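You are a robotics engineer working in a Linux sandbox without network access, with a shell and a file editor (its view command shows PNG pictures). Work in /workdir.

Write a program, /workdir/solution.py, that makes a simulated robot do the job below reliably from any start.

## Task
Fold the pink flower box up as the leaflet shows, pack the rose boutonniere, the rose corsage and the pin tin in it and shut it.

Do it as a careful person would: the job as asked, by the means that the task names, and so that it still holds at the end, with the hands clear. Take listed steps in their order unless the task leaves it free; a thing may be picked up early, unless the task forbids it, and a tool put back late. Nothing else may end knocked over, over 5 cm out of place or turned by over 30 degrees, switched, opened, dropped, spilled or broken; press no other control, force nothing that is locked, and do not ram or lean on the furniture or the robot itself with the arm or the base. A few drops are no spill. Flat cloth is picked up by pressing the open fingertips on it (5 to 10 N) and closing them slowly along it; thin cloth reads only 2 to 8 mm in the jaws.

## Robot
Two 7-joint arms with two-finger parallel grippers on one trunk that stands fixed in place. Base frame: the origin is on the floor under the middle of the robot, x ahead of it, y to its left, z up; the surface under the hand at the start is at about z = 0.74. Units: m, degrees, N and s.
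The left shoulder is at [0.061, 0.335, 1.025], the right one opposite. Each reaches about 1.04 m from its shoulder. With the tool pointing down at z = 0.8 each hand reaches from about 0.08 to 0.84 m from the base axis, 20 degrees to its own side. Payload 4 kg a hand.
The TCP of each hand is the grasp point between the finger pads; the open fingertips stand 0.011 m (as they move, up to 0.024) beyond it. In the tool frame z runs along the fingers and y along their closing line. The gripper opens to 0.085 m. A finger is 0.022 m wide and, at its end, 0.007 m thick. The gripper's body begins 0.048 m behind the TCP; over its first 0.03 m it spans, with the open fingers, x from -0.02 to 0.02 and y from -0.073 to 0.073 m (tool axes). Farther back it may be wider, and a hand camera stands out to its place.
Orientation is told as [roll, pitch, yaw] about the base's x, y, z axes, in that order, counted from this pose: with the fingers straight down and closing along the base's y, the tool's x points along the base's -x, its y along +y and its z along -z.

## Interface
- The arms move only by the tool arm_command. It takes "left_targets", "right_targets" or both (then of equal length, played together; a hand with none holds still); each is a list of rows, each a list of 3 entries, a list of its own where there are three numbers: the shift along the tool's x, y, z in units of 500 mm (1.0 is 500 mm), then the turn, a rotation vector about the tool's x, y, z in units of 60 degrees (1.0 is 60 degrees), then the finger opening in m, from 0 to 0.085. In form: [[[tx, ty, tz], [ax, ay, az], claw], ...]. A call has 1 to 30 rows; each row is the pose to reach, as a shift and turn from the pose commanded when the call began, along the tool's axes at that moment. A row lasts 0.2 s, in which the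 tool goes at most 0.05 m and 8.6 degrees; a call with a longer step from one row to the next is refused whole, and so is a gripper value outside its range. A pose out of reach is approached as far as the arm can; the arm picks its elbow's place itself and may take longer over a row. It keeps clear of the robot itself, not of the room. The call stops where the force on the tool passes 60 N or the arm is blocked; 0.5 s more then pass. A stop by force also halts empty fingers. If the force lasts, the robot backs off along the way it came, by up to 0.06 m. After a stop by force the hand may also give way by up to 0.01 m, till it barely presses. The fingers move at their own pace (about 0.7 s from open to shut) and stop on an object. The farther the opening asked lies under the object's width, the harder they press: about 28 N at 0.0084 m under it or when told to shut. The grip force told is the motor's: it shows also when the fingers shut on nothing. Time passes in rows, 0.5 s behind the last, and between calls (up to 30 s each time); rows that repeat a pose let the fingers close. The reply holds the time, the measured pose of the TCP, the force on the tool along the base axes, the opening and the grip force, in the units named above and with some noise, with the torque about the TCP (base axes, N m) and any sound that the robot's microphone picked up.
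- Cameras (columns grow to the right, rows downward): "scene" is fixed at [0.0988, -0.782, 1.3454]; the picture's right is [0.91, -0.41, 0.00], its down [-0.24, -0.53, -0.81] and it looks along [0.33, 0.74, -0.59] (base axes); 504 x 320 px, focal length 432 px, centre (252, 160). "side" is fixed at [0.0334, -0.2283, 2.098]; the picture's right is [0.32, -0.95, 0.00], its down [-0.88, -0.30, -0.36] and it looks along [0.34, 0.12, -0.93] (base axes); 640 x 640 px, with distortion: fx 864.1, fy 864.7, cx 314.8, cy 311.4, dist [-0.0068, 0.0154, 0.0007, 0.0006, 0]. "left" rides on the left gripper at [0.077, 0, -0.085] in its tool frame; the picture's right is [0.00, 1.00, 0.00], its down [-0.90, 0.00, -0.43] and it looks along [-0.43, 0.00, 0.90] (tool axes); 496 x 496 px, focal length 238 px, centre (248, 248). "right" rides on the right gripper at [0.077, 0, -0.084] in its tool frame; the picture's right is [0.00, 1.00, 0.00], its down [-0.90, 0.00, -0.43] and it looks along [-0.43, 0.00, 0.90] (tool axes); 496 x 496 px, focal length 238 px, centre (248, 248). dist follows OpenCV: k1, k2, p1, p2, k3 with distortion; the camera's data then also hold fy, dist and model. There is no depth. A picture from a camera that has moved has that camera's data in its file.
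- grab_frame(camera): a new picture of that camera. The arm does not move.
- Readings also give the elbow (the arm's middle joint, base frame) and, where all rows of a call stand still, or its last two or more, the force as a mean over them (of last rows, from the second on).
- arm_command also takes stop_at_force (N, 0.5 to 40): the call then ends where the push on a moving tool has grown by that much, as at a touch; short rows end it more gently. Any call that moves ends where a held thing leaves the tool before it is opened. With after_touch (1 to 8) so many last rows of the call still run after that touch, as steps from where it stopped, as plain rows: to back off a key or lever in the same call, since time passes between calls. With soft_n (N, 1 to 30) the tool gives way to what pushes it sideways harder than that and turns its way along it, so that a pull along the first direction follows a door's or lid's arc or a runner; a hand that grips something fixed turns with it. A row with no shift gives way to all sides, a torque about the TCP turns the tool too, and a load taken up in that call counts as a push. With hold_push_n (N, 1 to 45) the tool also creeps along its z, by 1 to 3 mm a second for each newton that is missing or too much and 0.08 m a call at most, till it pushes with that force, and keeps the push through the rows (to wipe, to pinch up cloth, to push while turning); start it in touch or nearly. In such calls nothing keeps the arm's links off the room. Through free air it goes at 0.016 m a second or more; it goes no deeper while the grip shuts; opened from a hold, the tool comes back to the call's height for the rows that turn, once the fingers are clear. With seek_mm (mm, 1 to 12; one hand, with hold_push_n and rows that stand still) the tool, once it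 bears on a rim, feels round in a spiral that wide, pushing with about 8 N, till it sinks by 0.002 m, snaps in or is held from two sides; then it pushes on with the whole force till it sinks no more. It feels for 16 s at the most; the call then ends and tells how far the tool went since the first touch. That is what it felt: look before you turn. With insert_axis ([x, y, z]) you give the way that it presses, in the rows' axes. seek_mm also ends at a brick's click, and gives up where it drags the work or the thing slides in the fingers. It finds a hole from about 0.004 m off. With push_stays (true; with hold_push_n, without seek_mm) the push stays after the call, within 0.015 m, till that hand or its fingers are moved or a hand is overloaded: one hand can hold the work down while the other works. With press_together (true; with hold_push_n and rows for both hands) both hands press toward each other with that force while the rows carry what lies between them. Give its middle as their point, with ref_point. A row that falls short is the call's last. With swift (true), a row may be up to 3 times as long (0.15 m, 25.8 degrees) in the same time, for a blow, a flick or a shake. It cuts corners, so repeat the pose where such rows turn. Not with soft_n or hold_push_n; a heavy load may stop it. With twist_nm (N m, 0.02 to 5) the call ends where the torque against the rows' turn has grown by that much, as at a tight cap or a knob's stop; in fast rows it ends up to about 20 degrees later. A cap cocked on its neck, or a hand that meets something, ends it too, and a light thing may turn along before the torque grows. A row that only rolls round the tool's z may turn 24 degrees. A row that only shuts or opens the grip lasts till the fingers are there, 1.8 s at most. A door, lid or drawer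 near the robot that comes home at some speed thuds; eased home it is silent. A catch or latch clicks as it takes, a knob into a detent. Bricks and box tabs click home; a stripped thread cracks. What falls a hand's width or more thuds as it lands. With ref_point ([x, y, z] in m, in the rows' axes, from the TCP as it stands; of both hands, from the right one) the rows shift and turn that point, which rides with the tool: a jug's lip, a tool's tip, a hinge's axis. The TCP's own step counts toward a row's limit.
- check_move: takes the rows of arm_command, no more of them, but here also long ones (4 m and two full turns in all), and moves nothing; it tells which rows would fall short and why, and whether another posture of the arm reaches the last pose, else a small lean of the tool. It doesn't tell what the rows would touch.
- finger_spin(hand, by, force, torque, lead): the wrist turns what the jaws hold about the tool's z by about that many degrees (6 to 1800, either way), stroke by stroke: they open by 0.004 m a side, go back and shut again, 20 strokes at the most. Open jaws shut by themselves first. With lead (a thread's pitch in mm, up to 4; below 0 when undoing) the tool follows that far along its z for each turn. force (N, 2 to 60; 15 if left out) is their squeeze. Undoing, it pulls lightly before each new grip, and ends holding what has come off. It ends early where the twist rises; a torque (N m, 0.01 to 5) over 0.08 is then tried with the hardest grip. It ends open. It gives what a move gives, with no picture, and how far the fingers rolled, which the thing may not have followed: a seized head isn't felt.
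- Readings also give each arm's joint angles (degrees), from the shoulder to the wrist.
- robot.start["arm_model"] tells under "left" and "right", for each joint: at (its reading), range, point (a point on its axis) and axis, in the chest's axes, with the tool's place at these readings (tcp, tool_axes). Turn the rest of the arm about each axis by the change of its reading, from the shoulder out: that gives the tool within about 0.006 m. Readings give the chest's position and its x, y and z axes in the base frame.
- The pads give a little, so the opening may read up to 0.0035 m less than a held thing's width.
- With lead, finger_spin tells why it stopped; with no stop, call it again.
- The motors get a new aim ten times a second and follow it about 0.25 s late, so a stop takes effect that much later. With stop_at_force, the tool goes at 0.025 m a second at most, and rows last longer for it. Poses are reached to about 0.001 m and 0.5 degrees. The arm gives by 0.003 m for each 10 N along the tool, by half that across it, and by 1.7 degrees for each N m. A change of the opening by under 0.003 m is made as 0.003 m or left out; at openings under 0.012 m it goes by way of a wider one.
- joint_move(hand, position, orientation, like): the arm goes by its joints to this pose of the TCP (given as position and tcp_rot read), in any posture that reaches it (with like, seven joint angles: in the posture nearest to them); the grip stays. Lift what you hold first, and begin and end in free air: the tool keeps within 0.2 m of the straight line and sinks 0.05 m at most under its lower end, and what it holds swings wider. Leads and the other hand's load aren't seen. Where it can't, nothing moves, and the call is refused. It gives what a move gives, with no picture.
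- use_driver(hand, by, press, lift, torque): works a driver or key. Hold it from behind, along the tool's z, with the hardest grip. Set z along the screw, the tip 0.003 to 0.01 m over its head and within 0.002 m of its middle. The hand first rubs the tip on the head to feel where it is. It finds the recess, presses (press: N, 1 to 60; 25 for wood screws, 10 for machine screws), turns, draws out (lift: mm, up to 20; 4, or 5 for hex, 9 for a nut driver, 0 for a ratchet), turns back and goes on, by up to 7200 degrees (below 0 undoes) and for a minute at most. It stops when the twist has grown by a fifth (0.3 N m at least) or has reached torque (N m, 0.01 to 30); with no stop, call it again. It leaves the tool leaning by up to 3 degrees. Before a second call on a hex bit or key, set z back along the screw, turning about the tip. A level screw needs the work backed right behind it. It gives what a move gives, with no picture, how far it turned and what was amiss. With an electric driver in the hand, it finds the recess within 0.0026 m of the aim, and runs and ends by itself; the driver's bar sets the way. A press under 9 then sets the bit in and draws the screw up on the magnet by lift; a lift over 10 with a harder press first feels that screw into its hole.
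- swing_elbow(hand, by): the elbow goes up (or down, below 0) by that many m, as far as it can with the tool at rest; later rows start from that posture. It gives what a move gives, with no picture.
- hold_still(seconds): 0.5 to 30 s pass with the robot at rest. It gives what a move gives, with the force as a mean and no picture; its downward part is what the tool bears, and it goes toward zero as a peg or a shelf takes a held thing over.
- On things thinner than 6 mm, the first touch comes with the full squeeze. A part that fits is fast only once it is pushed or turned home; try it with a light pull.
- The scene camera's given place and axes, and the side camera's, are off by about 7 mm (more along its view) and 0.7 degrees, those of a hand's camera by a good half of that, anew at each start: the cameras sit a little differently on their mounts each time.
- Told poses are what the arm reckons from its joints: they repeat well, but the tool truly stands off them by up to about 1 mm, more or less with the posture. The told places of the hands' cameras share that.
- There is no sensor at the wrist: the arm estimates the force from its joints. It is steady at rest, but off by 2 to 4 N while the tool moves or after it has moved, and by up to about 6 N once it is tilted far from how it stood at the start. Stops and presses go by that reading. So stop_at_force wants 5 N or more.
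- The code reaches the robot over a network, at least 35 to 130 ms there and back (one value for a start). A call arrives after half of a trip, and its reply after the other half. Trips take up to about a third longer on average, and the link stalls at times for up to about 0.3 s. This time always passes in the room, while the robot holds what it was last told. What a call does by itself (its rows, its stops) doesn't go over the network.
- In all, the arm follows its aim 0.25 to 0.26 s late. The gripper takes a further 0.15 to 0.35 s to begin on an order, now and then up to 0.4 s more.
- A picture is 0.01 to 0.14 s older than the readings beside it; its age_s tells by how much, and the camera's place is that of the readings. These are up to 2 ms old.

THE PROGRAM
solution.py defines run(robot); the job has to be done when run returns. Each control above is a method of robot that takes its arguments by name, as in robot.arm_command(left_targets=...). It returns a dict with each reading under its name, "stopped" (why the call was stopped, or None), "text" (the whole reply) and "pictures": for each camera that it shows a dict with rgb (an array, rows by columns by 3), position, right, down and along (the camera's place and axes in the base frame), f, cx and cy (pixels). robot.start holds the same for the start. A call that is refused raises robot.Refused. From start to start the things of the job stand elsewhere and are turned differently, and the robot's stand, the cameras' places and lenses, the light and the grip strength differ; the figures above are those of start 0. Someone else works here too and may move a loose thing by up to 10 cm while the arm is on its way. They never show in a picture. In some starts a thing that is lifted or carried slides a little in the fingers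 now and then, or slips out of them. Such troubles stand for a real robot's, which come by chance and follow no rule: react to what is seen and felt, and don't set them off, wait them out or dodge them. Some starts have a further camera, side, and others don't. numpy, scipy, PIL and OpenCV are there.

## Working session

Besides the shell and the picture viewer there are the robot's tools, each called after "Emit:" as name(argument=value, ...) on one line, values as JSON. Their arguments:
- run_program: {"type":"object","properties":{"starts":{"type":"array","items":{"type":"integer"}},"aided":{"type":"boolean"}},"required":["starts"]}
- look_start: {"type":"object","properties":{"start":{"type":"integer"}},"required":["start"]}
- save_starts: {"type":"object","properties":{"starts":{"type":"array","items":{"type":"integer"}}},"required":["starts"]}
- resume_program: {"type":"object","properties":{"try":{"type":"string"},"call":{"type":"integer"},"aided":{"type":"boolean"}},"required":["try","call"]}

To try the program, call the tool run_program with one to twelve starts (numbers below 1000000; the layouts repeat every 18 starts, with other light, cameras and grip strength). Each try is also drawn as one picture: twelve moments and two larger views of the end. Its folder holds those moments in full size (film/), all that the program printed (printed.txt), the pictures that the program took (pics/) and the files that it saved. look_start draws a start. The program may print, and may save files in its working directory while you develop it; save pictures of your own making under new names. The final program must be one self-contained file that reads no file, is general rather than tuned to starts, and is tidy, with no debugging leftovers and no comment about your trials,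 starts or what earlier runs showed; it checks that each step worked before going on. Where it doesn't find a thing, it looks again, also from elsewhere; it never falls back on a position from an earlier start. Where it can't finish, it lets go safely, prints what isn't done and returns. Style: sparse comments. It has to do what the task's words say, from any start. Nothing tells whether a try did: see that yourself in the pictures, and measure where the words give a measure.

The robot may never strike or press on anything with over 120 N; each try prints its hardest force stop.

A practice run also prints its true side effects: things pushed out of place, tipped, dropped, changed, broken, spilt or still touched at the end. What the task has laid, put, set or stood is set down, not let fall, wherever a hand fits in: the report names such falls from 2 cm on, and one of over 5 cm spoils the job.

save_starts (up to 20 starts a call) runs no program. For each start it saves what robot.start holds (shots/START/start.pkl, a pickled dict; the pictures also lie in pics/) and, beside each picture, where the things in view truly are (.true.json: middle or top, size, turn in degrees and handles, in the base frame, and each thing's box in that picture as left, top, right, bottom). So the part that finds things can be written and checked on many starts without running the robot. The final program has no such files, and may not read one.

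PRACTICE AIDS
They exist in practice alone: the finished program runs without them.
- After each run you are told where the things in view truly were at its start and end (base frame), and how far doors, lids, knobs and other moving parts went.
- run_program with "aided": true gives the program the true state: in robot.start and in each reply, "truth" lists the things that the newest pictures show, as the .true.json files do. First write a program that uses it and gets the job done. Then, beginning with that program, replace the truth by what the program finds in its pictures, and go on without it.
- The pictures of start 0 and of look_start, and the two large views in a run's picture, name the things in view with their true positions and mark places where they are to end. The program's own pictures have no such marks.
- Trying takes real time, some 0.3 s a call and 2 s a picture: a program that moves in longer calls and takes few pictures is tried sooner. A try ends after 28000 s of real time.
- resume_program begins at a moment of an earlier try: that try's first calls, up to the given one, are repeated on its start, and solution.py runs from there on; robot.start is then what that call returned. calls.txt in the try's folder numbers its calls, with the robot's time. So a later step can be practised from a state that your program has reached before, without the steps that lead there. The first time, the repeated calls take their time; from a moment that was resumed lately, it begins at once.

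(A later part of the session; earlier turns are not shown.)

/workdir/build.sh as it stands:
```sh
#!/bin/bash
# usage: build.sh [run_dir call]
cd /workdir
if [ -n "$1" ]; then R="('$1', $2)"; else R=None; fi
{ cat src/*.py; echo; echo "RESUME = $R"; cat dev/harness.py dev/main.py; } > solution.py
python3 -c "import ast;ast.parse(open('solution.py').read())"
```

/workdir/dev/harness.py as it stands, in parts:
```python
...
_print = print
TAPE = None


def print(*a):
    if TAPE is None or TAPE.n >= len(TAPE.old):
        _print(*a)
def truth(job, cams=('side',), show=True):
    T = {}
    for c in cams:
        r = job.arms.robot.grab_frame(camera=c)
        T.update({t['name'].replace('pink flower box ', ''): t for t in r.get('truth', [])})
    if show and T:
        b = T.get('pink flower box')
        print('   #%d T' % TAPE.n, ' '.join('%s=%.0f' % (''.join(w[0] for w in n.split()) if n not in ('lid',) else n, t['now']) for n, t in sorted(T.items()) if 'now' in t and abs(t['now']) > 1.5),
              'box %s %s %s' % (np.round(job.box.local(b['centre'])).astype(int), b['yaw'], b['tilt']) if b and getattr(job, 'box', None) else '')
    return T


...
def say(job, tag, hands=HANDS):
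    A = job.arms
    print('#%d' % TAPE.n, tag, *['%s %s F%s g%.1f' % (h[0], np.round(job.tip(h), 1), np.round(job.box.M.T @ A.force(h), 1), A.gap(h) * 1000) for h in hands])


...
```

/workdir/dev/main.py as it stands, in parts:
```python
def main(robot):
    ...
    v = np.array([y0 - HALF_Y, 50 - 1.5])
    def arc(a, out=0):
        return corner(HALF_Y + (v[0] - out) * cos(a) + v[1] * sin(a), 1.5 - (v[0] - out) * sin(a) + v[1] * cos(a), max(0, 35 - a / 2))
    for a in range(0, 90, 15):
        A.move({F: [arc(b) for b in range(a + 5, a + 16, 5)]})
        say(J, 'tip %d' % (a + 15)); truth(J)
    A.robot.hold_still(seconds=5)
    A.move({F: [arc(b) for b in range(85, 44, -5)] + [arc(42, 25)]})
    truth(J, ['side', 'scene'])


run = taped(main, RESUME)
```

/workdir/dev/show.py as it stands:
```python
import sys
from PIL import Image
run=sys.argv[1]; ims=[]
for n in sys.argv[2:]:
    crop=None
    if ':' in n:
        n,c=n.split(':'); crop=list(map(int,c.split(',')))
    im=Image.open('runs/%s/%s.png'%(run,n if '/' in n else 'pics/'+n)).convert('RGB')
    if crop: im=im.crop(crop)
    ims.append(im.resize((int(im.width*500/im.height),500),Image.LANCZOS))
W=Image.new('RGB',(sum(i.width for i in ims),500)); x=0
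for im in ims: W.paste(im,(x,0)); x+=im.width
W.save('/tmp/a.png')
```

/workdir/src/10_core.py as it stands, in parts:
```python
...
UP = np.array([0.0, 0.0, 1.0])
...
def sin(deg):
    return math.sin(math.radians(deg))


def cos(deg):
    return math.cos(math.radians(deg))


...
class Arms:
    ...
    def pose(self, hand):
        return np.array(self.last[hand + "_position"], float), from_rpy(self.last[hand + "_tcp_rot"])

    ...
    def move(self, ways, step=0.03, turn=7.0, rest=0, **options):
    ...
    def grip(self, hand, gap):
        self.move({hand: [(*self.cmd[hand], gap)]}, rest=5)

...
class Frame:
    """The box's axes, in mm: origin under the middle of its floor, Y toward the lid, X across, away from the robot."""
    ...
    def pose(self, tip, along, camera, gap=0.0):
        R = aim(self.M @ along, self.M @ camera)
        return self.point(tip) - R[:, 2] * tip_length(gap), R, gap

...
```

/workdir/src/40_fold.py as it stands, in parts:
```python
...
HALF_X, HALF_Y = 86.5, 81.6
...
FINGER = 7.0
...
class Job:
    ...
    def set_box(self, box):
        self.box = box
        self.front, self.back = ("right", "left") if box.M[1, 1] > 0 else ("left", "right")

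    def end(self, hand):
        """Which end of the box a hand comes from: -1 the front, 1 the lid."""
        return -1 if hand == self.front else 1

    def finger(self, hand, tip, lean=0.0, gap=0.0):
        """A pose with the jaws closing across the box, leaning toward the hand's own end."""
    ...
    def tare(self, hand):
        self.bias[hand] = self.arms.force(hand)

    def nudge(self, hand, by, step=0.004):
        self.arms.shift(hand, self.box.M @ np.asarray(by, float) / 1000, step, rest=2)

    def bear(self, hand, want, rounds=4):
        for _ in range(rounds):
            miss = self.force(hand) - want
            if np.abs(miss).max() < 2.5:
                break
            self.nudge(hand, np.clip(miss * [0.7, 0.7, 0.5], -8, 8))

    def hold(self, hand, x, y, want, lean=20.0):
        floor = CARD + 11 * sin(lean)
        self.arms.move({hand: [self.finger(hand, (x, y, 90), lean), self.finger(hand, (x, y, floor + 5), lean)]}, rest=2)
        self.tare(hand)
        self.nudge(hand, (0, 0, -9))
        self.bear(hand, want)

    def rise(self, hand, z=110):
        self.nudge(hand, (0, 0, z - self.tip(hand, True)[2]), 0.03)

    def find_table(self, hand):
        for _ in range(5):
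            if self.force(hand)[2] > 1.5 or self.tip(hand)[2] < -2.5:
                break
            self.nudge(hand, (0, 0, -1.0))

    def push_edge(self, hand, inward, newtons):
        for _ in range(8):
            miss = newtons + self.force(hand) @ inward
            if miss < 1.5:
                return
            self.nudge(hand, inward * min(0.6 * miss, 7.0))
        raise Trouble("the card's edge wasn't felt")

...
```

Emit:
resume_program(try="021_start4", call=147, aided=true)

```text
start 4: the program ran to its end; ended at 311 s after 36 calls; force stops 0; side effects: wedding box lid is still touched; picture: runs/022_start4/film.png
truly, at the start (base frame, m): pink flower box middle [0.4, -0.045, 0.741], turned -1.0 degrees; rose boutonniere middle [0.478, -0.348, 0.753], turned 6.0 degrees; pink flower box inside top [0.4, -0.044, 0.743], turned -1.0 degrees; rose corsage middle [0.573, 0.391, 0.755], turned 154.0 degrees; pin tin middle [0.27, -0.434, 0.75], turned -97.0 degrees; pink flower box back wall middle [0.403, 0.065, 0.741], turned to -0.0 degrees (shut 90.0, open 0.0); pink flower box right back ear middle [0.518, 0.059, 0.741], turned to 0.0 degrees (shut 90.0, open 0.0); pink flower box lid middle [0.406, 0.171, 0.741], turned to 0.0 degrees (shut 90.0, open 0.0); pink flower box right lid wing middle [0.51, 0.172, 0.741], turned to 0.0 degrees (shut 90.0, open 0.0); pink flower box right side middle [0.516, -0.048, 0.741], turned to -0.0 degrees (shut 90.0, open 0.0); pink flower box inner wall middle [0.396, -0.22, 0.741], turned to -0.0 degrees (shut 90.0, open 0.0); flower box leaflet middle [0.719, 0.076, 0.873], turned -93.0 degrees; pink flower box left back ear middle [0.288, 0.065, 0.741], turned to 0.0 degrees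 (shut 90.0, open 0.0); pink flower box wall top middle [0.397, -0.188, 0.741], turned to -0.0 degrees (shut 90.0, open 0.0); pink flower box left lid wing middle [0.301, 0.177, 0.741], turned to 0.0 degrees (shut 90.0, open 0.0); pink flower box left side middle [0.285, -0.042, 0.741], turned to -0.0 degrees (shut 90.0, open 0.0)
truly, at the end (base frame, m): pink flower box middle [0.399, -0.03, 0.791], turned -2.0 degrees; rose boutonniere middle [0.478, -0.348, 0.753], turned 6.0 degrees; pink flower box inside top [0.4, -0.028, 0.791], turned -2.0 degrees; rose corsage middle [0.573, 0.391, 0.755], turned 154.0 degrees; pin tin middle [0.27, -0.434, 0.75], turned -97.0 degrees; pink flower box wall top middle [0.399, -0.057, 0.885], turned to 84.2 degrees (shut 90.0, open 0.0); pink flower box lid middle [0.407, 0.169, 0.741], turned to -0.0 degrees (shut 90.0, open 0.0); pink flower box lid flap middle [0.41, 0.27, 0.741], turned to 0.2 degrees (shut 90.0, open 0.0); pink flower box front wall middle [0.398, -0.077, 0.864], turned to 89.5 degrees (shut 90.0, open 0.0); pink flower box inner wall middle [0.398, -0.071, 0.861], turned to 95.0 degrees (shut 90.0, open 0.0); pink flower box left lid wing middle [0.302, 0.176, 0.741], turned to 0.1 degrees (shut 90.0, open 0.0); pink flower box right lid wing middle [0.511, 0.169, 0.741], turned to 0.1 degrees (shut 90.0, open 0.0); pink flower box back wall middle [0.403, 0.064, 0.741], turned to 37.6 degrees (shut 90.0, open 0.0); pink flower box right side middle [0.487, -0.015, 0.814], turned to 89.0 degrees (shut 90.0, open 0.0); pink flower box left side middle [0.313, -0.009, 0.814], turned to 89.0 degrees (shut 90.0, open 0.0); pink flower box left back ear middle [0.345, 0.054, 0.765], turned to 84.8 degrees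 (shut 90.0, open 0.0)
truly, parts that move: pink flower box back wall turns from 90 (shut) to 0 (open) degrees: -0 at the start, -0 to 89.9 on the way, 37.6 at the end; pink flower box right back ear turns from 90 (shut) to 0 (open) degrees: 0 at the start, 0 to 82.5 on the way, 82.4 at the end; pink flower box lid turns from 90 (shut) to 0 (open) degrees: 0 at the start, -0.3 to 1.5 on the way, -0 at the end; pink flower box right lid wing turns from 90 (shut) to 0 (open) degrees: 0 at the start, 0 to 0.1 on the way, 0.1 at the end; pink flower box right side turns from 90 (shut) to 0 (open) degrees: -0 at the start, -0 to 90.2 on the way, 89 at the end; pink flower box inner wall turns from 90 (shut) to 0 (open) degrees: -0 at the start, -0 to 109.5 on the way, 95 at the end; pink flower box left back ear turns from 90 (shut) to 0 (open) degrees: 0 at the start, 0 to 88.5 on the way, 84.8 at the end; pink flower box wall top turns from 90 (shut) to 0 (open) degrees: -0 at the start, -0 to 98.3 on the way, 84.2 at the end
   #147 T fw=90 iw=100 lbe=83 lfe=90 ls=90 rbe=82 rfe=90 rs=89 wt=80 box [-1 -3  1] -2.0 0
#152 top l [-0.3 32.3  6.2] F[ 0.6  1.2 25.3] g0.0 r [ -0.5 -77.7  61.3] F[-0.5 -2.6  7.2] g0.0
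   #153 T fw=90 iw=95 lbe=83 ls=90 rbe=82 rfe=90 rs=89 wt=84 box [-1 -3  1] -2.0 0
   #155 T fw=90 iw=95 lbe=83 ls=90 rbe=82 rfe=90 rs=89 wt=84 box [-1 -3  1] -2.0 0
#166 front l [  0.4 257.8   5.9] F[ 1.2  2.7 28.3] g0.0 r [ -0.2 -90.2  43.9] F[ 0.6 -6.  -0.1] g0.0
   #167 T fw=90 iw=95 ls=90 rfe=90 rs=89 wt=84 box [0 1 1] -2.0 0
#168 tip 15 l [  0.4 257.8   5.9] F[ 1.3  2.4 27.1] g0.0 r [  0.  -73.4  86.2] F[ 2.1 -8.8  1.1] g0.0
   #169 T bw=13 fw=90 iw=95 ls=90 rfe=90 rs=89 wt=84 box [-1  4 23] -2.0 14
#170 tip 30 l [  0.4 257.8   5.9] F[ 1.5  2.3 28.7] g0.0 r [  0.3 -46.4 121.6] F[ 0.1 -7.9  2.8] g0.0
   #171 T bw=29 fw=90 iw=95 ls=89 rfe=90 rs=89 wt=84 box [-1 12 43] -2.0 30
#172 tip 45 l [  0.4 257.8   5.9] F[ 1.2  2.7 28.2] g0.0 r [  0.4 -10.2 149.1] F[ 0.6 -6.2  1.9] g0.0
   #173 T bw=45 fw=90 iw=95 ls=89 rfe=90 rs=89 wt=84 box [ 0 25 59] -2.0 45
#174 tip 60 l [  0.4 257.8   5.9] F[ 1.1  2.6 28.1] g0.0 r [  0.6  32.1 167.1] F[-0.1 -2.5  3.1] g0.0
   #175 T bw=60 fw=90 iw=95 ls=89 rfe=90 rs=89 wt=84 box [-1 42 72] -2.0 60
#176 tip 75 l [  0.4 257.8   5.9] F[ 1.3  2.5 28. ] g0.0 r [  0.6  76.4 172.7] F[ 1.4 -3.1  2.5] g0.0
   #177 T bw=75 fw=90 iw=95 lbe=88 ls=89 rfe=90 rs=89 wt=84 box [ 0 62 80] -2.0 75
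#178 tip 90 l [  0.4 257.8   5.9] F[ 1.2  2.5 28.3] g0.0 r [  1.  120.4 165.9] F[ 1.2 -2.3  2.3] g0.0
   #179 T bw=90 fw=90 iw=95 ls=89 rfe=90 rs=89 wt=84 box [ 0 83 83] -2.0 90
   #183 T bw=38 fw=90 iw=95 ls=89 rfe=90 rs=89 wt=84 box [-1 18 51] -2.0 38
```

```bash
cd /workdir; cat >> src/40_fold.py <<'EOF'

    def fold_panel(self, hand, out, hinge, width, lift_at, bend_at, angle):
        """Lifts a flat panel by friction on its edge and creases it; out points from its crease to its edge."""
        A, e = self.arms, self.end(hand)
        out = np.array(out, float)
        along = np.abs(np.cross(out, UP))

        def at(d, z, place, lean=0.0):
            tip = out * (d + FINGER) + along * place + UP * z
            if out[0]:
                return self.finger(hand, tip, lean)
            return self.box.pose(tip, [0, -e * sin(lean), -cos(lean)], [1, 0, 0])

        A.move({hand: [at(hinge + width + 5, 90, lift_at), at(hinge + width + 5, 4, lift_at)]}, rest=2)
        self.tare(hand)
        self.nudge(hand, (0, 0, -4.5))
        self.find_table(hand)
        self.push_edge(hand, -out, 14)
        real, cmd = self.tip(hand), self.tip(hand, True)
        give = (real - cmd) @ out
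        hinge = real @ out - FINGER - width
        say(self, 'edge hinge %.1f give %.1f' % (hinge, give), [hand])
        A.move({hand: [at(hinge + (width - give) * cos(a) + 1.5 * sin(a), min(cmd[2], real[2]) + (width - 0.7 * give) * sin(a), lift_at)
                       for a in range(5, 66, 5)]})
        r = 0.7 * width

        def bent(a, clear=0.0):
            return at(hinge + 2 + r * cos(a) + 1.5 * sin(a) + clear, 1.5 + r * sin(a) - 1.5 * cos(a), bend_at, 20)

        A.move({hand: [bent(a) for a in np.linspace(90, angle, 6)]}, step=0.008, turn=4)
        A.robot.hold_still(seconds=7)
        say(self, 'bent', [hand])
        truth(self)
        A.move({hand: [bent((angle + 90) / 2), bent(90), bent(80, 22)]}, step=0.01)
        truth(self)
EOF
python3 - <<'EOF'
s=open('/workdir/dev/main.py').read()
s=s.replace('''    truth(J, ['side', 'scene'])


run''','''    truth(J, ['side', 'scene'])
    A.move({F: [J.finger(F, (-60, -10, 230), 10), J.finger(F, (-150, 150, 200), 0)]})
    for s in (-1, 1):
        J.bear(B, np.array([-6 * s, 0, 30]))
        J.fold_panel(F, (s, 0, 0), 82.1, 51, 250, 208, 150)
        J.rise(F, 130)
        if s < 0:
            A.move({F: [J.finger(F, (-100, 140, 190), 20), J.finger(F, (145, 140, 190), 10)]})
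    J.rise(B, 110)
    A.move({B: [J.box.pose((0, 354, 120), [0, 0, -1], [1, 0, 0])]})
    A.move({F: [J.finger(F, (100, 150, 170), 20), J.finger(F, (0, 200, 130), 20)]})
    J.hold(F, 0, 215, np.array([0, -6, 30]))
    J.fold_panel(B, (0, 1, 0), 292.7, 49, 0, 0, 116)
    truth(J, ['side', 'scene'])


run''')
open('/workdir/dev/main.py','w').write(s)
EOF
./build.sh 022_start4 183
```

```text
(no output)
```

Emit:
resume_program(try="022_start4", call=183, aided=true)

```text
start 4: the program ran to its end; ended at 423 s after 56 calls; force stops 0; side effects: wedding box lid is still touched; picture: runs/023_start4/film.png
truly, at the start (base frame, m): pink flower box middle [0.4, -0.045, 0.741], turned -1.0 degrees; rose boutonniere middle [0.478, -0.348, 0.753], turned 6.0 degrees; pink flower box inside top [0.4, -0.044, 0.743], turned -1.0 degrees; rose corsage middle [0.573, 0.391, 0.755], turned 154.0 degrees; pin tin middle [0.27, -0.434, 0.75], turned -97.0 degrees; pink flower box back wall middle [0.403, 0.065, 0.741], turned to -0.0 degrees (shut 90.0, open 0.0); pink flower box right back ear middle [0.518, 0.059, 0.741], turned to 0.0 degrees (shut 90.0, open 0.0); pink flower box lid middle [0.406, 0.171, 0.741], turned to 0.0 degrees (shut 90.0, open 0.0); pink flower box right lid wing middle [0.51, 0.172, 0.741], turned to 0.0 degrees (shut 90.0, open 0.0); pink flower box right side middle [0.516, -0.048, 0.741], turned to -0.0 degrees (shut 90.0, open 0.0); pink flower box inner wall middle [0.396, -0.22, 0.741], turned to -0.0 degrees (shut 90.0, open 0.0); flower box leaflet middle [0.719, 0.076, 0.873], turned -93.0 degrees; pink flower box left back ear middle [0.288, 0.065, 0.741], turned to 0.0 degrees (shut 90.0, open 0.0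); pink flower box wall top middle [0.397, -0.188, 0.741], turned to -0.0 degrees (shut 90.0, open 0.0); pink flower box left lid wing middle [0.301, 0.177, 0.741], turned to 0.0 degrees (shut 90.0, open 0.0); pink flower box left side middle [0.285, -0.042, 0.741], turned to -0.0 degrees (shut 90.0, open 0.0)
truly, at the end (base frame, m): pink flower box middle [0.399, -0.03, 0.791], turned -2.0 degrees; rose boutonniere middle [0.478, -0.348, 0.753], turned 6.0 degrees; pink flower box inside top [0.399, -0.028, 0.791], turned -2.0 degrees; rose corsage middle [0.573, 0.391, 0.755], turned 154.0 degrees; pin tin middle [0.27, -0.434, 0.75], turned -97.0 degrees; pink flower box lid middle [0.406, 0.169, 0.741], turned to 0.1 degrees (shut 90.0, open 0.0); pink flower box lid flap middle [0.41, 0.257, 0.763], turned to 63.7 degrees (shut 90.0, open 0.0); pink flower box left lid wing middle [0.325, 0.176, 0.764], turned to 89.7 degrees (shut 90.0, open 0.0); pink flower box back wall middle [0.403, 0.064, 0.741], turned to 37.1 degrees (shut 90.0, open 0.0); pink flower box right lid wing middle [0.508, 0.169, 0.752], turned to 28.7 degrees (shut 90.0, open 0.0); pink flower box left back ear middle [0.345, 0.054, 0.765], turned to 84.6 degrees (shut 90.0, open 0.0); pink flower box right back ear middle [0.46, 0.05, 0.765], turned to 84.6 degrees (shut 90.0, open 0.0); pink flower box left side middle [0.313, -0.009, 0.814], turned to 88.9 degrees (shut 90.0, open 0.0); pink flower box right side middle [0.487, -0.016, 0.814], turned to 88.9 degrees (shut 90.0, open 0.0); pink flower box wall top middle [0.398, -0.057, 0.885], turned to 84.3 degrees (shut 90.0, open 0.0); pink flower box inner wall middle [0.398, -0.071, 0.86], turned to 95.0 degrees (shut 90.0, open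 0.0)
truly, parts that move: pink flower box back wall turns from 90 (shut) to 0 (open) degrees: -0 at the start, -0 to 89.9 on the way, 37.1 at the end; pink flower box right back ear turns from 90 (shut) to 0 (open) degrees: 0 at the start, 0 to 84.8 on the way, 84.6 at the end; pink flower box lid turns from 90 (shut) to 0 (open) degrees: 0 at the start, -0.2 to 1.5 on the way, 0.1 at the end; pink flower box right lid wing turns from 90 (shut) to 0 (open) degrees: 0 at the start, 0 to 61.7 on the way, 28.7 at the end; pink flower box right side turns from 90 (shut) to 0 (open) degrees: -0 at the start, -0 to 89.1 on the way, 88.9 at the end; pink flower box inner wall turns from 90 (shut) to 0 (open) degrees: -0 at the start, -0 to 99.6 on the way, 95 at the end; pink flower box left back ear turns from 90 (shut) to 0 (open) degrees: 0 at the start, 0 to 88.5 on the way, 84.6 at the end; pink flower box wall top turns from 90 (shut) to 0 (open) degrees: -0 at the start, -0 to 84.3 on the way, 84.3 at the end
   #183 T bw=38 fw=90 iw=95 ls=89 rfe=90 rs=89 wt=84 box [-1 18 51] -2.0 38
#192 edge hinge 77.7 give 10.1 r [-135.7  250.9   -0.1] F[-11.9  -4.9   4.9] g0.0
#195 bent r [-59.3 207.7  20.4] F[-0.6 -3.5  1.5] g0.0
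   #196 T bw=37 iw=95 lbe=85 llw=152 ls=89 rbe=85 rs=89 wt=84 box [ 0 18 51] -2.0 37
   #198 T bw=37 iw=95 lbe=85 llw=90 ls=89 rbe=85 rs=89 wt=84 box [ 0 18 51] -2.0 37
#209 edge hinge 79.8 give 8.8 r [137.8 249.8   0.4] F[13.3  2.8  0.4] g0.0
#212 bent r [ 57.7 208.1  20.4] F[ 2.8 -2.5 -1. ] g0.0
   #213 T bw=37 lbe=85 llw=90 ls=89 rbe=85 rfe=90 rlw=29 rs=89 wt=84 box [-1 18 51] -2.0 37
   #215 T bw=37 lbe=85 llw=90 ls=89 rbe=85 rfe=90 rlw=29 rs=89 box [-1 18 51] -2.0 37
#231 edge hinge 292.1 give 7.5 l [  0.2 348.1  -0.1] F[ 1.3 13.5  3.7] g0.0
#234 bent l [  0.3 287.7  34. ] F[0.8 2.7 1.9] g0.0
   #235 T bw=37 iw=95 lbe=85 llw=90 ls=89 lf=110 rbe=85 rlw=29 rs=89 wt=84 box [-1 18 51] -2.0 37
   #237 T bw=37 iw=95 lbe=85 llw=90 ls=89 lf=64 rbe=85 rlw=29 rs=89 wt=84 box [-1 18 51] -2.0 37
   #239 T bw=37 iw=95 lbe=85 llw=90 ls=89 lf=64 rbe=85 rlw=29 rs=89 wt=84 box [-1 18 51] -2.0 37
```

```bash
cd /workdir; python3 - <<'EOF'
s=open('/workdir/src/40_fold.py').read()
i=s.index("    def fold_panel")
t=s[i:]
t=t.replace("for a in range(5, 66, 5)]})\n","""for a in range(5, 56, 5)]})
        A.move({hand: [at(hinge + width - 5, 42, lift_at), at(hinge + width + 14, 30, bend_at, 20), at(hinge + width + 10, 6, bend_at, 20)]}, step=0.015)
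        truth(self)
        A.move({hand: [at(hinge + 5 + width * cos(a), max(6, width * sin(a) - 17), bend_at, 20) for a in range(25, 86, 5)]})
        say(self, 'up', [hand]); truth(self)
""").replace("np.linspace(90, angle, 6)","np.linspace(95, angle, 6)")
open('/workdir/src/40_fold.py','w').write(s[:i]+t)
s=open('/workdir/dev/main.py').read()
s=s.replace('''    truth(J, ['side', 'scene'])


run''','''    truth(J, ['side', 'scene'])

    def flap(turn, gap, r=24):
        y, z = 292.7 - HALF_Y + r * cos(64), r * sin(64)
        a = 64 + turn
        return J.box.pose((0, HALF_Y + y * cos(turn) - z * sin(turn), 1.5 + y * sin(turn) + z * cos(turn)), [0, -cos(a), -sin(a)], [1, 0, 0], gap)
    A.move({B: [flap(0, 0, 90)]})
    A.grip(B, 0.03)
    A.move({B: [flap(0, 0.03)]}, step=0.015)
    A.grip(B, 0)
    say(J, 'flap'); truth(J)
    J.rise(F, 150)
    A.move({F: [J.finger(F, (0, 100, 230), 20), J.finger(F, (0, -150, 230), 20)]})
    for t in range(0, 50, 10):
        A.move({B: [flap(b, 0) for b in (t + 3, t + 6, t + 10)]})
        say(J, 'lower %d' % (t + 10), [B]); truth(J)
    A.grip(B, 0.03)
    A.move({B: [flap(50, 0.03, 110)]})
    truth(J, ['side', 'scene'])


run''').replace("250, 208, 150)","250, 210, 147)")
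open('/workdir/dev/main.py','w').write(s)
EOF
./build.sh 022_start4 183
```

```text
(no output)
```

Emit:
resume_program(try="022_start4", call=183, aided=true)

```text
start 4: the program ran to its end; ended at 459 s after 85 calls; force stops 0; side effects: none; picture: runs/024_start4/film.png
truly, at the start (base frame, m): pink flower box middle [0.4, -0.045, 0.741], turned -1.0 degrees; rose boutonniere middle [0.478, -0.348, 0.753], turned 6.0 degrees; pink flower box inside top [0.4, -0.044, 0.743], turned -1.0 degrees; rose corsage middle [0.573, 0.391, 0.755], turned 154.0 degrees; pin tin middle [0.27, -0.434, 0.75], turned -97.0 degrees; pink flower box back wall middle [0.403, 0.065, 0.741], turned to -0.0 degrees (shut 90.0, open 0.0); pink flower box right back ear middle [0.518, 0.059, 0.741], turned to 0.0 degrees (shut 90.0, open 0.0); pink flower box lid middle [0.406, 0.171, 0.741], turned to 0.0 degrees (shut 90.0, open 0.0); pink flower box right lid wing middle [0.51, 0.172, 0.741], turned to 0.0 degrees (shut 90.0, open 0.0); pink flower box right side middle [0.516, -0.048, 0.741], turned to -0.0 degrees (shut 90.0, open 0.0); pink flower box inner wall middle [0.396, -0.22, 0.741], turned to -0.0 degrees (shut 90.0, open 0.0); flower box leaflet middle [0.719, 0.076, 0.873], turned -93.0 degrees; pink flower box left back ear middle [0.288, 0.065, 0.741], turned to 0.0 degrees (shut 90.0, open 0.0); pink flower box wall top middle [0.397, -0.188, 0.741], turned to -0.0 degrees (shut 90.0, open 0.0); pink flower box left lid wing middle [0.301, 0.177, 0.741], turned to 0.0 degrees (shut 90.0, open 0.0); pink flower box left side middle [0.285, -0.042, 0.741], turned to -0.0 degrees (shut 90.0, open 0.0)
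truly, at the end (base frame, m): pink flower box middle [0.402, -0.048, 0.741], turned -1.0 degrees; rose boutonniere middle [0.478, -0.348, 0.753], turned 6.0 degrees; pink flower box inside top [0.402, -0.046, 0.743], turned -1.0 degrees; rose corsage middle [0.573, 0.391, 0.755], turned 154.0 degrees; pin tin middle [0.27, -0.434, 0.75], turned -97.0 degrees; pink flower box lid flap middle [0.408, 0.193, 0.898], turned to 63.8 degrees (shut 90.0, open 0.0); pink flower box left lid wing middle [0.324, 0.129, 0.846], turned to 87.0 degrees (shut 90.0, open 0.0); pink flower box right lid wing middle [0.49, 0.125, 0.846], turned to 85.6 degrees (shut 90.0, open 0.0); pink flower box lid middle [0.407, 0.139, 0.826], turned to 0.0 degrees (shut 90.0, open 0.0); pink flower box wall top middle [0.4, -0.126, 0.8], turned to 84.3 degrees (shut 90.0, open 0.0); pink flower box front wall middle [0.4, -0.13, 0.771], turned to 89.5 degrees (shut 90.0, open 0.0); pink flower box inner wall middle [0.4, -0.123, 0.772], turned to 95.0 degrees (shut 90.0, open 0.0); pink flower box back wall middle [0.405, 0.056, 0.76], turned to 38.8 degrees (shut 90.0, open 0.0); pink flower box left back ear middle [0.347, 0.034, 0.771], turned to 84.9 degrees (shut 90.0, open 0.0); pink flower box right back ear middle [0.462, 0.031, 0.771], turned to 84.9 degrees (shut 90.0, open 0.0); pink flower box left side middle [0.315, -0.046, 0.771], turned to 88.9 degrees (shut 90.0, open 0.0)
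truly, parts that move: pink flower box back wall turns from 90 (shut) to 0 (open) degrees: -0 at the start, -0 to 49.2 on the way, 38.8 at the end; pink flower box right back ear turns from 90 (shut) to 0 (open) degrees: 0 at the start, 0 to 86.2 on the way, 84.9 at the end; pink flower box lid turns from 90 (shut) to 0 (open) degrees: 0 at the start, -1 to 0.9 on the way, 0 at the end; pink flower box right lid wing turns from 90 (shut) to 0 (open) degrees: 0 at the start, 0 to 145.4 on the way, 85.6 at the end; pink flower box right side turns from 90 (shut) to 0 (open) degrees: -0 at the start, -0 to 89 on the way, 88.9 at the end; pink flower box inner wall turns from 90 (shut) to 0 (open) degrees: -0 at the start, -0 to 95 on the way, 95 at the end; pink flower box left back ear turns from 90 (shut) to 0 (open) degrees: 0 at the start, 0 to 86.2 on the way, 84.9 at the end; pink flower box wall top turns from 90 (shut) to 0 (open) degrees: -0 at the start, -0 to 84.3 on the way, 84.3 at the end
t=84 box [ 0 18 51] -2.0 38
#198 bent r [-60.2 210.2  23.3] F[-2.5 -2.4  0. ] g0.0
   #199 T bw=38 iw=95 lbe=85 llw=148 ls=89 rbe=85 rs=89 wt=84 box [ 0 18 51] -2.0 38
   #201 T bw=38 iw=95 lbe=85 llw=87 ls=89 rbe=85 rs=89 wt=84 box [ 0 18 51] -2.0 38
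#210 edge hinge 79.8 give 9.0 r [137.8 250.2   1.5] F[14.4  0.8  2.5] g0.0
   #213 T bw=38 iw=95 lbe=85 llw=87 ls=89 rlw=23 rs=89 wt=84 box [-1 18 51] -2.0 38
#214 up r [ 98.7 210.   34.8] F[ 5.1 -5.2 -0.5] g0.0
   #215 T bw=38 lbe=85 llw=87 ls=89 rbe=85 rlw=88 rs=89 wt=84 box [-1 18 51] -2.0 38
#217 bent r [ 63.  210.1  23.5] F[ 5.2 -4.1  0.9] g0.0
   #218 T bw=38 iw=95 lbe=85 llw=87 ls=89 rbe=85 rlw=145 rs=89 wt=84 box [-1 18 51] -2.0 38
   #220 T bw=38 lbe=85 llw=87 ls=89 rbe=85 rlw=86 rs=89 wt=84 box [-1 18 51] -2.0 38
#235 edge hinge 292.3 give 6.5 l [ -0.1 348.3  -0.2] F[ 0.3 12.4  4.3] g0.0
   #238 T bw=38 iw=95 lbe=85 llw=87 ls=89 lf=20 rbe=85 rlw=86 rs=89 wt=84 box [-1 18 51] -2.0 38
#239 up l [  0.3 309.1  32.3] F[0.6 5.  2.9] g0.0
   #240 T bw=38 iw=95 lbe=85 llw=87 ls=89 lf=82 rbe=85 rlw=86 rs=89 wt=84 box [-1 18 51] -2.0 38
#242 bent l [ -0.3 287.7  33.4] F[0.8 4.  4.5] g0.0
   #243 T bw=37 iw=95 lbe=85 llw=87 ls=89 lf=110 rbe=85 rlw=86 rs=89 wt=84 box [-1 18 51] -2.0 38
   #245 T bw=37 iw=95 lbe=85 llw=87 ls=89 lf=64 rbe=85 rlw=86 rs=89 wt=84 box [-1 18 51] -2.0 38
   #247 T bw=37 iw=95 lbe=85 llw=87 ls=89 lf=64 rbe=85 rlw=86 rs=89 wt=84 box [-1 18 51] -2.0 38
#251 flap l [ -0.5 303.4  22.6] F[-0.1  3.7  4.6] g3.2 r [  0.6 215.9   6. ] F[-0.  -9.2 27.9] g0.0
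   #252 T bw=37 iw=95 lbe=85 llw=87 ls=89 lf=65 rbe=85 rlw=86 rs=89 wt=84 box [-1 18 51] -2.0 37
#255 lower 10 l [ -0.  296.7  61.8] F[-0.1  1.7  0.2] g2.7
   #256 T bw=34 fw=90 iw=95 lbe=84 llw=87 ls=89 lf=64 rbe=84 rlw=86 wt=84 box [ 2  8 33] -2.0 23
#257 lower 20 l [ -0.5 282.1  97.3] F[1.  0.3 1.8] g2.7
   #258 T bw=32 fw=90 iw=95 lbe=84 llw=87 ls=89 lf=64 rbe=84 rlw=86 wt=84 box [ 2  2 17] -2.0 11
#259 lower 30 l [ -0.7 262.5 131.6] F[ 0.6 -0.6  0.2] g2.7
   #260 T bw=31 fw=90 iw=95 lbe=83 llw=87 ls=89 lf=64 rbe=83 rlw=86 wt=84 box [3 1 2] -1.0 0
#261 lower 40 l [ -0.9 237.6 160.6] F[-0.6  0.7  2.5] g2.7
   #262 T bw=40 fw=90 iw=95 lbe=85 llw=87 ls=89 lf=64 rbe=85 rlw=86 wt=84 box [3 1 2] -1.0 0
#263 lower 50 l [ -0.4 207.7 184.8] F[-1.   0.4 -0.4] g2.7
   #264 T bw=49 fw=90 iw=95 lbe=86 llw=87 ls=89 lf=64 rbe=86 rlw=86 wt=84 box [3 0 2] -1.0 0
   #268 T bw=39 fw=90 iw=95 lbe=85 llw=87 ls=89 lf=64 rbe=85 rlw=86 wt=84 box [3 0 1] -1.0 0
```

```bash
cd /workdir; python3 dev/show.py 024_start4 $(ls runs/024_start4/pics | grep png | tail -2 | sed 's/.png//')
```

```text
(no output)
```

View /tmp/a.png

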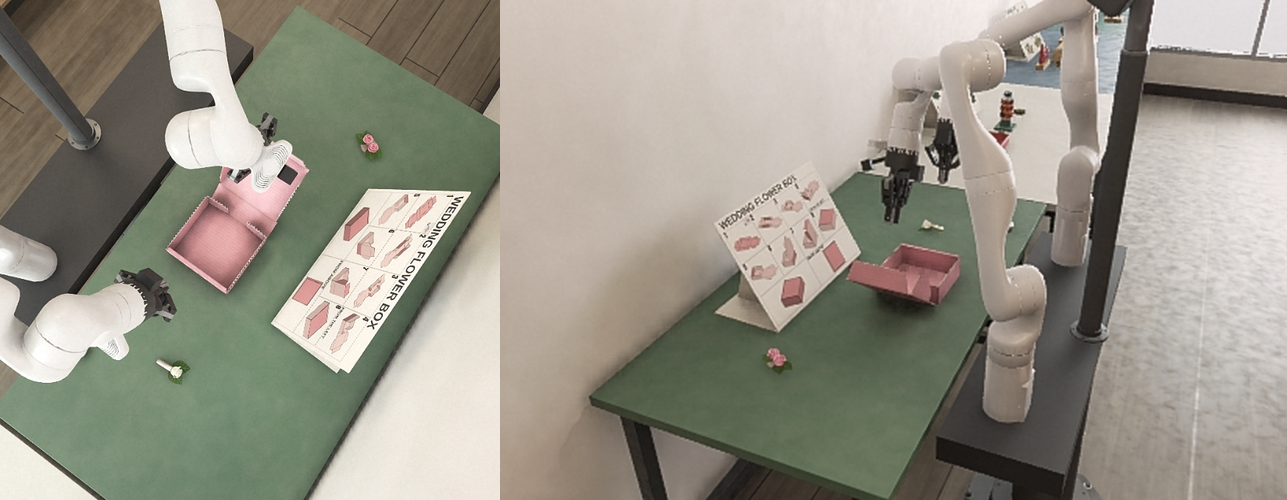

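```bash
cd /workdir; python3 - <<'EOF'
s=open('/workdir/dev/main.py').read()
s=s.replace('''    truth(J, ['side', 'scene'])


run''','''    T = truth(J, ['side', 'scene'])
    c = T['pink flower box']['centre']
    J.set_box(Frame([c[0], c[1], 0.74], 88.7))

    def lead(hand, y, z, lean):
        e = J.end(hand)
        return J.finger(hand, np.array([0, y, z]) - 11 * np.array([0, -e * cos(lean), sin(lean)]), lean)

    def on_lid(wall, alpha, r, lean, clear=0.0):
        y, z = HALF_Y + 58.2 * cos(wall), 1.5 + 58.2 * sin(wall)
        return lead(B, y + r * cos(alpha) + (1.5 + clear) * sin(alpha), z + r * sin(alpha) - (1.5 + clear) * cos(alpha), lean)
    A.move({B: [lead(B, 270, 260, 0), lead(B, 300, 200, 30), lead(B, 290, 125, 58), on_lid(39, 39, 120, 58, 14)]})
    A.move({F: [lead(F, -66, 130, 55), lead(F, -66, 85, 55)]}, rest=2)
    J.tare(F); J.nudge(F, (0, 0, -9)); J.bear(F, np.array([0, 0, 15]))
    say(J, 'top'); truth(J)
    for p in [(55, 58, 110, 55), (68, 76, 60, 50), (80, 92, 34, 50), (88, 112, 32, 45), (89, 130, 32, 35), (89, 140, 32, 25), (89, 147, 32, 18)]:
        A.move({B: [on_lid(*p)]}, step=0.008, turn=4, rest=1)
        say(J, str(p)); truth(J)
    A.move({F: [lead(F, -80, 88, 55), lead(F, -130, 88, 55), lead(F, -125, 46, 10)]}, step=0.015)
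    say(J, 'off'); truth(J)
    A.move({B: [on_lid(89, 161, 32, 8)]}, step=0.008, turn=4, rest=1)
    say(J, 'down'); truth(J)
    for p in [(-100, 50, 10), (-88, 66, 10), (-72, 67, 10)]:
        A.move({F: [lead(F, *p)]}, step=0.006, rest=1)
        say(J, str(p)); truth(J)
    truth(J, [F, B, 'scene'])


run''')
open('/workdir/dev/main.py','w').write(s)
s=open('/workdir/dev/harness.py').read()
s=s.replace("if 'now' in t and abs(t['now']) > 1.5)","if 'now' in t and abs(t['now']) > 1.5 and (not QUIET or n not in QUIET))")
s=s.replace("TAPE = None\n\n\ndef print","TAPE = None\nQUIET = ('inner wall', 'wall top', 'front wall', 'left front ear', 'right front ear')\n\n\ndef print")
open('/workdir/dev/harness.py','w').write(s)
EOF
./build.sh 024_start4 268
```

```text
(no output)
```

Emit:
resume_program(try="024_start4", call=268, aided=true)

```text
start 4: the program ran to its end; ended at 497 s after 33 calls; force stops 0; side effects: wedding box front is still touched; wedding box lid is still touched; wedding box flap is still touched; picture: runs/025_start4/film.png
truly, at the start (base frame, m): pink flower box middle [0.4, -0.045, 0.741], turned -1.0 degrees; rose boutonniere middle [0.478, -0.348, 0.753], turned 6.0 degrees; pink flower box inside top [0.4, -0.044, 0.743], turned -1.0 degrees; rose corsage middle [0.573, 0.391, 0.755], turned 154.0 degrees; pin tin middle [0.27, -0.434, 0.75], turned -97.0 degrees; pink flower box back wall middle [0.403, 0.065, 0.741], turned to -0.0 degrees (shut 90.0, open 0.0); pink flower box right back ear middle [0.518, 0.059, 0.741], turned to 0.0 degrees (shut 90.0, open 0.0); pink flower box lid middle [0.406, 0.171, 0.741], turned to 0.0 degrees (shut 90.0, open 0.0); pink flower box right lid wing middle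 [0.51, 0.172, 0.741], turned to 0.0 degrees (shut 90.0, open 0.0); pink flower box right side middle [0.516, -0.048, 0.741], turned to -0.0 degrees (shut 90.0, open 0.0); pink flower box inner wall middle [0.396, -0.22, 0.741], turned to -0.0 degrees (shut 90.0, open 0.0); flower box leaflet middle [0.719, 0.076, 0.873], turned -93.0 degrees; pink flower box left back ear middle [0.288, 0.065, 0.741], turned to 0.0 degrees (shut 90.0, open 0.0); pink flower box wall top middle [0.397, -0.188, 0.741], turned to -0.0 degrees (shut 90.0, open 0.0); pink flower box left lid wing middle [0.301, 0.177, 0.741], turned to 0.0 degrees (shut 90.0, open 0.0); pink flower box left side middle [0.285, -0.042, 0.741], turned to -0.0 degrees (shut 90.0, open 0.0)
truly, at the end (base frame, m): pink flower box middle [0.403, -0.058, 0.751], turned -2.0 degrees; rose boutonniere middle [0.478, -0.348, 0.753], turned 6.0 degrees; rose corsage middle [0.573, 0.391, 0.755], turned 154.0 degrees; pin tin middle [0.27, -0.434, 0.75], turned -97.0 degrees; pink flower box wall top middle [0.401, -0.128, 0.818], turned to 84.6 degrees (shut 90.0, open 0.0); pink flower box front wall middle [0.4, -0.135, 0.79], turned to 90.5 degrees (shut 90.0, open 0.0); pink flower box lid middle [0.405, -0.016, 0.862], turned to 41.2 degrees (shut 90.0, open 0.0); pink flower box back wall middle [0.406, 0.026, 0.77], turned to 91.2 degrees (shut 90.0, open 0.0); pink flower box left lid wing middle [0.321, -0.033, 0.851], turned to 87.0 degrees (shut 90.0, open 0.0); pink flower box right lid wing middle [0.488, -0.039, 0.851], turned to 85.7 degrees (shut 90.0, open 0.0); pink flower box lid flap middle [0.402, -0.084, 0.921], turned to 60.0 degrees (shut 90.0, open 0.0); pink flower box left side middle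 [0.317, -0.051, 0.78], turned to 88.9 degrees (shut 90.0, open 0.0); pink flower box right side middle [0.49, -0.058, 0.78], turned to 88.9 degrees (shut 90.0, open 0.0); flower box leaflet middle [0.719, 0.076, 0.873], turned -93.0 degrees
truly, parts that move: pink flower box back wall turns from 90 (shut) to 0 (open) degrees: -0 at the start, -0 to 91.2 on the way, 91.2 at the end; pink flower box right back ear turns from 90 (shut) to 0 (open) degrees: 0 at the start, 0 to 90.1 on the way, 90.1 at the end; pink flower box lid turns from 90 (shut) to 0 (open) degrees: 0 at the start, -1 to 49.9 on the way, 41.2 at the end; pink flower box right lid wing turns from 90 (shut) to 0 (open) degrees: 0 at the start, 0 to 145.4 on the way, 85.7 at the end; pink flower box right side turns from 90 (shut) to 0 (open) degrees: -0 at the start, -0 to 89 on the way, 88.9 at the end; pink flower box inner wall turns from 90 (shut) to 0 (open) degrees: -0 at the start, -0 to 95 on the way, 94.7 at the end; pink flower box left back ear turns from 90 (shut) to 0 (open) degrees: 0 at the start, 0 to 112.4 on the way, 112.4 at the end; pink flower box wall top turns from 90 (shut) to 0 (open) degrees: -0 at the start, -0 to 84.6 on the way, 84.6 at the end
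.1] g0.0 r [ -0.4 -70.4  69.7] F[ 4.  -5.4 14.5] g0.0
   #274 T bw=38 lbe=85 llw=87 ls=89 lf=64 rlw=86 rs=89 box [0 0 1] -1.0 0
#275 (55, 58, 110, 55) l [  0.1 181.3 132.7] F[-1.2  2.3 -0.8] g0.0 r [ -0.4 -70.4  69.7] F[ 4.2 -5.9 14.6] g0.0
   #276 T bw=56 lbe=87 llw=87 ls=89 lf=64 rlw=86 rs=89 box [0 0 1] -1.0 0
#277 (68, 76, 60, 50) l [ -1.  127.  104.2] F[-0.9  3.4  1.1] g0.0 r [ -0.4 -70.4  69.7] F[ 3.6 -5.5 14.3] g0.0
   #278 T bw=71 lbe=88 llw=87 ls=89 lid=2 lf=64 rbe=88 rlw=86 box [0 0 1] -1.0 0
#279 (80, 92, 34, 50) l [-0.5 99.8 84.3] F[-0.9  3.4  1.1] g0.0 r [ -0.3 -70.4  69.7] F[ 3.9 -5.6 14.3] g0.0
   #280 T bw=83 lbe=89 llw=87 ls=89 lid=3 lf=64 rbe=89 rlw=86 box [0 0 2] -1.0 0
#281 (88, 112, 32, 45) l [ 0.1 82.7 83.1] F[-0.8  6.6  2. ] g0.0 r [ -0.1 -71.1  70. ] F[ 5.1 -5.7 15. ] g0.0
   #282 T bw=90 lbe=90 llw=87 ls=89 lid=12 rbe=90 rlw=86 rs=89 box [0 0 2] -1.0 0
#283 (89, 130, 32, 35) l [ 0.2 74.1 79.8] F[0.4 5.4 2.4] g0.0 r [ -0.1 -71.2  70. ] F[ 4.8 -5.4 14.8] g0.0
   #284 T bw=90 lbe=90 llw=87 ls=89 lid=32 lf=64 rlw=86 rs=89 box [0 0 2] -1.0 0
#285 (89, 140, 32, 25) l [ 0.2 70.7 77.6] F[0.9 6.5 2.8] g0.0 r [ -0.1 -71.1  70. ] F[ 4.9 -5.6 14.6] g0.0
   #286 T bw=90 lbe=90 llw=87 ls=89 lid=44 lf=64 rlw=86 rs=89 box [0 0 2] -1.0 0
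#287 (89, 147, 32, 18) l [ 0.1 68.9 76.4] F[0.6 5.1 3.3] g0.0 r [ -0.1 -71.   70. ] F[ 5.1 -5.4 14.9] g0.0
   #288 T bw=90 lbe=90 llw=87 ls=89 lid=50 lf=64 rlw=87 rs=89 box [0 0 1] -1.0 0
#289 off l [ 0.8 67.  76.7] F[1.5 1.9 4. ] g0.0 r [   1.  -135.9   44.1] F[-1.3 -1.6 -0.3] g0.0
   #290 T bw=90 lbe=90 llw=87 ls=89 lid=45 lf=64 rlw=86 rs=89 box [ 0 -5  1] -2.0 0
#291 down l [ 0.  63.3 69.9] F[0.1 1.8 1.8] g0.0 r [   0.5 -135.9   43.6] F[-1.  -2.9 -0.6] g0.0
   #292 T bw=75 lbe=88 llw=87 ls=89 lid=28 rbe=88 rlw=86 rs=89 box [  0 -42   1] -1.0 0
#293 (-100, 50, 10) l [ 0.3 66.2 69.7] F[-0.   5.5  1.6] g0.0 r [   0.5 -112.    46.8] F[ 0.9 -7.1 -2.2] g0.0
   #294 T bw=90 lbe=90 llw=87 ls=89 lid=34 lf=64 rlw=86 rs=89 box [  0 -20   3] -1.0 1
#295 (-88, 66, 10) l [ 0.8 72.  69.9] F[ 0.9 13.   4.5] g0.0 r [   0.3 -105.3   63. ] F[  0.4 -16.1  -0.6] g0.0
   #296 T bw=91 lbe=92 llw=87 ls=89 lid=42 lf=58 rlw=86 rs=89 box [  0 -18  11] -2.0 7
#297 (-72, 67, 10) l [ 2.7 79.  70.4] F[ 1.3 25.2  8. ] g0.0 r [  1.  -96.9  63.5] F[  2.8 -31.1   2.6] g0.0
   #298 T bw=91 lbe=112 llw=87 ls=89 lid=41 lf=60 rlw=86 rs=89 box [  1 -10  11] -2.0 7
   #301 T bw=91 lbe=112 llw=87 ls=89 lid=41 lf=60 rlw=86 rs=89 box [  1 -10  11] -2.0 7
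```

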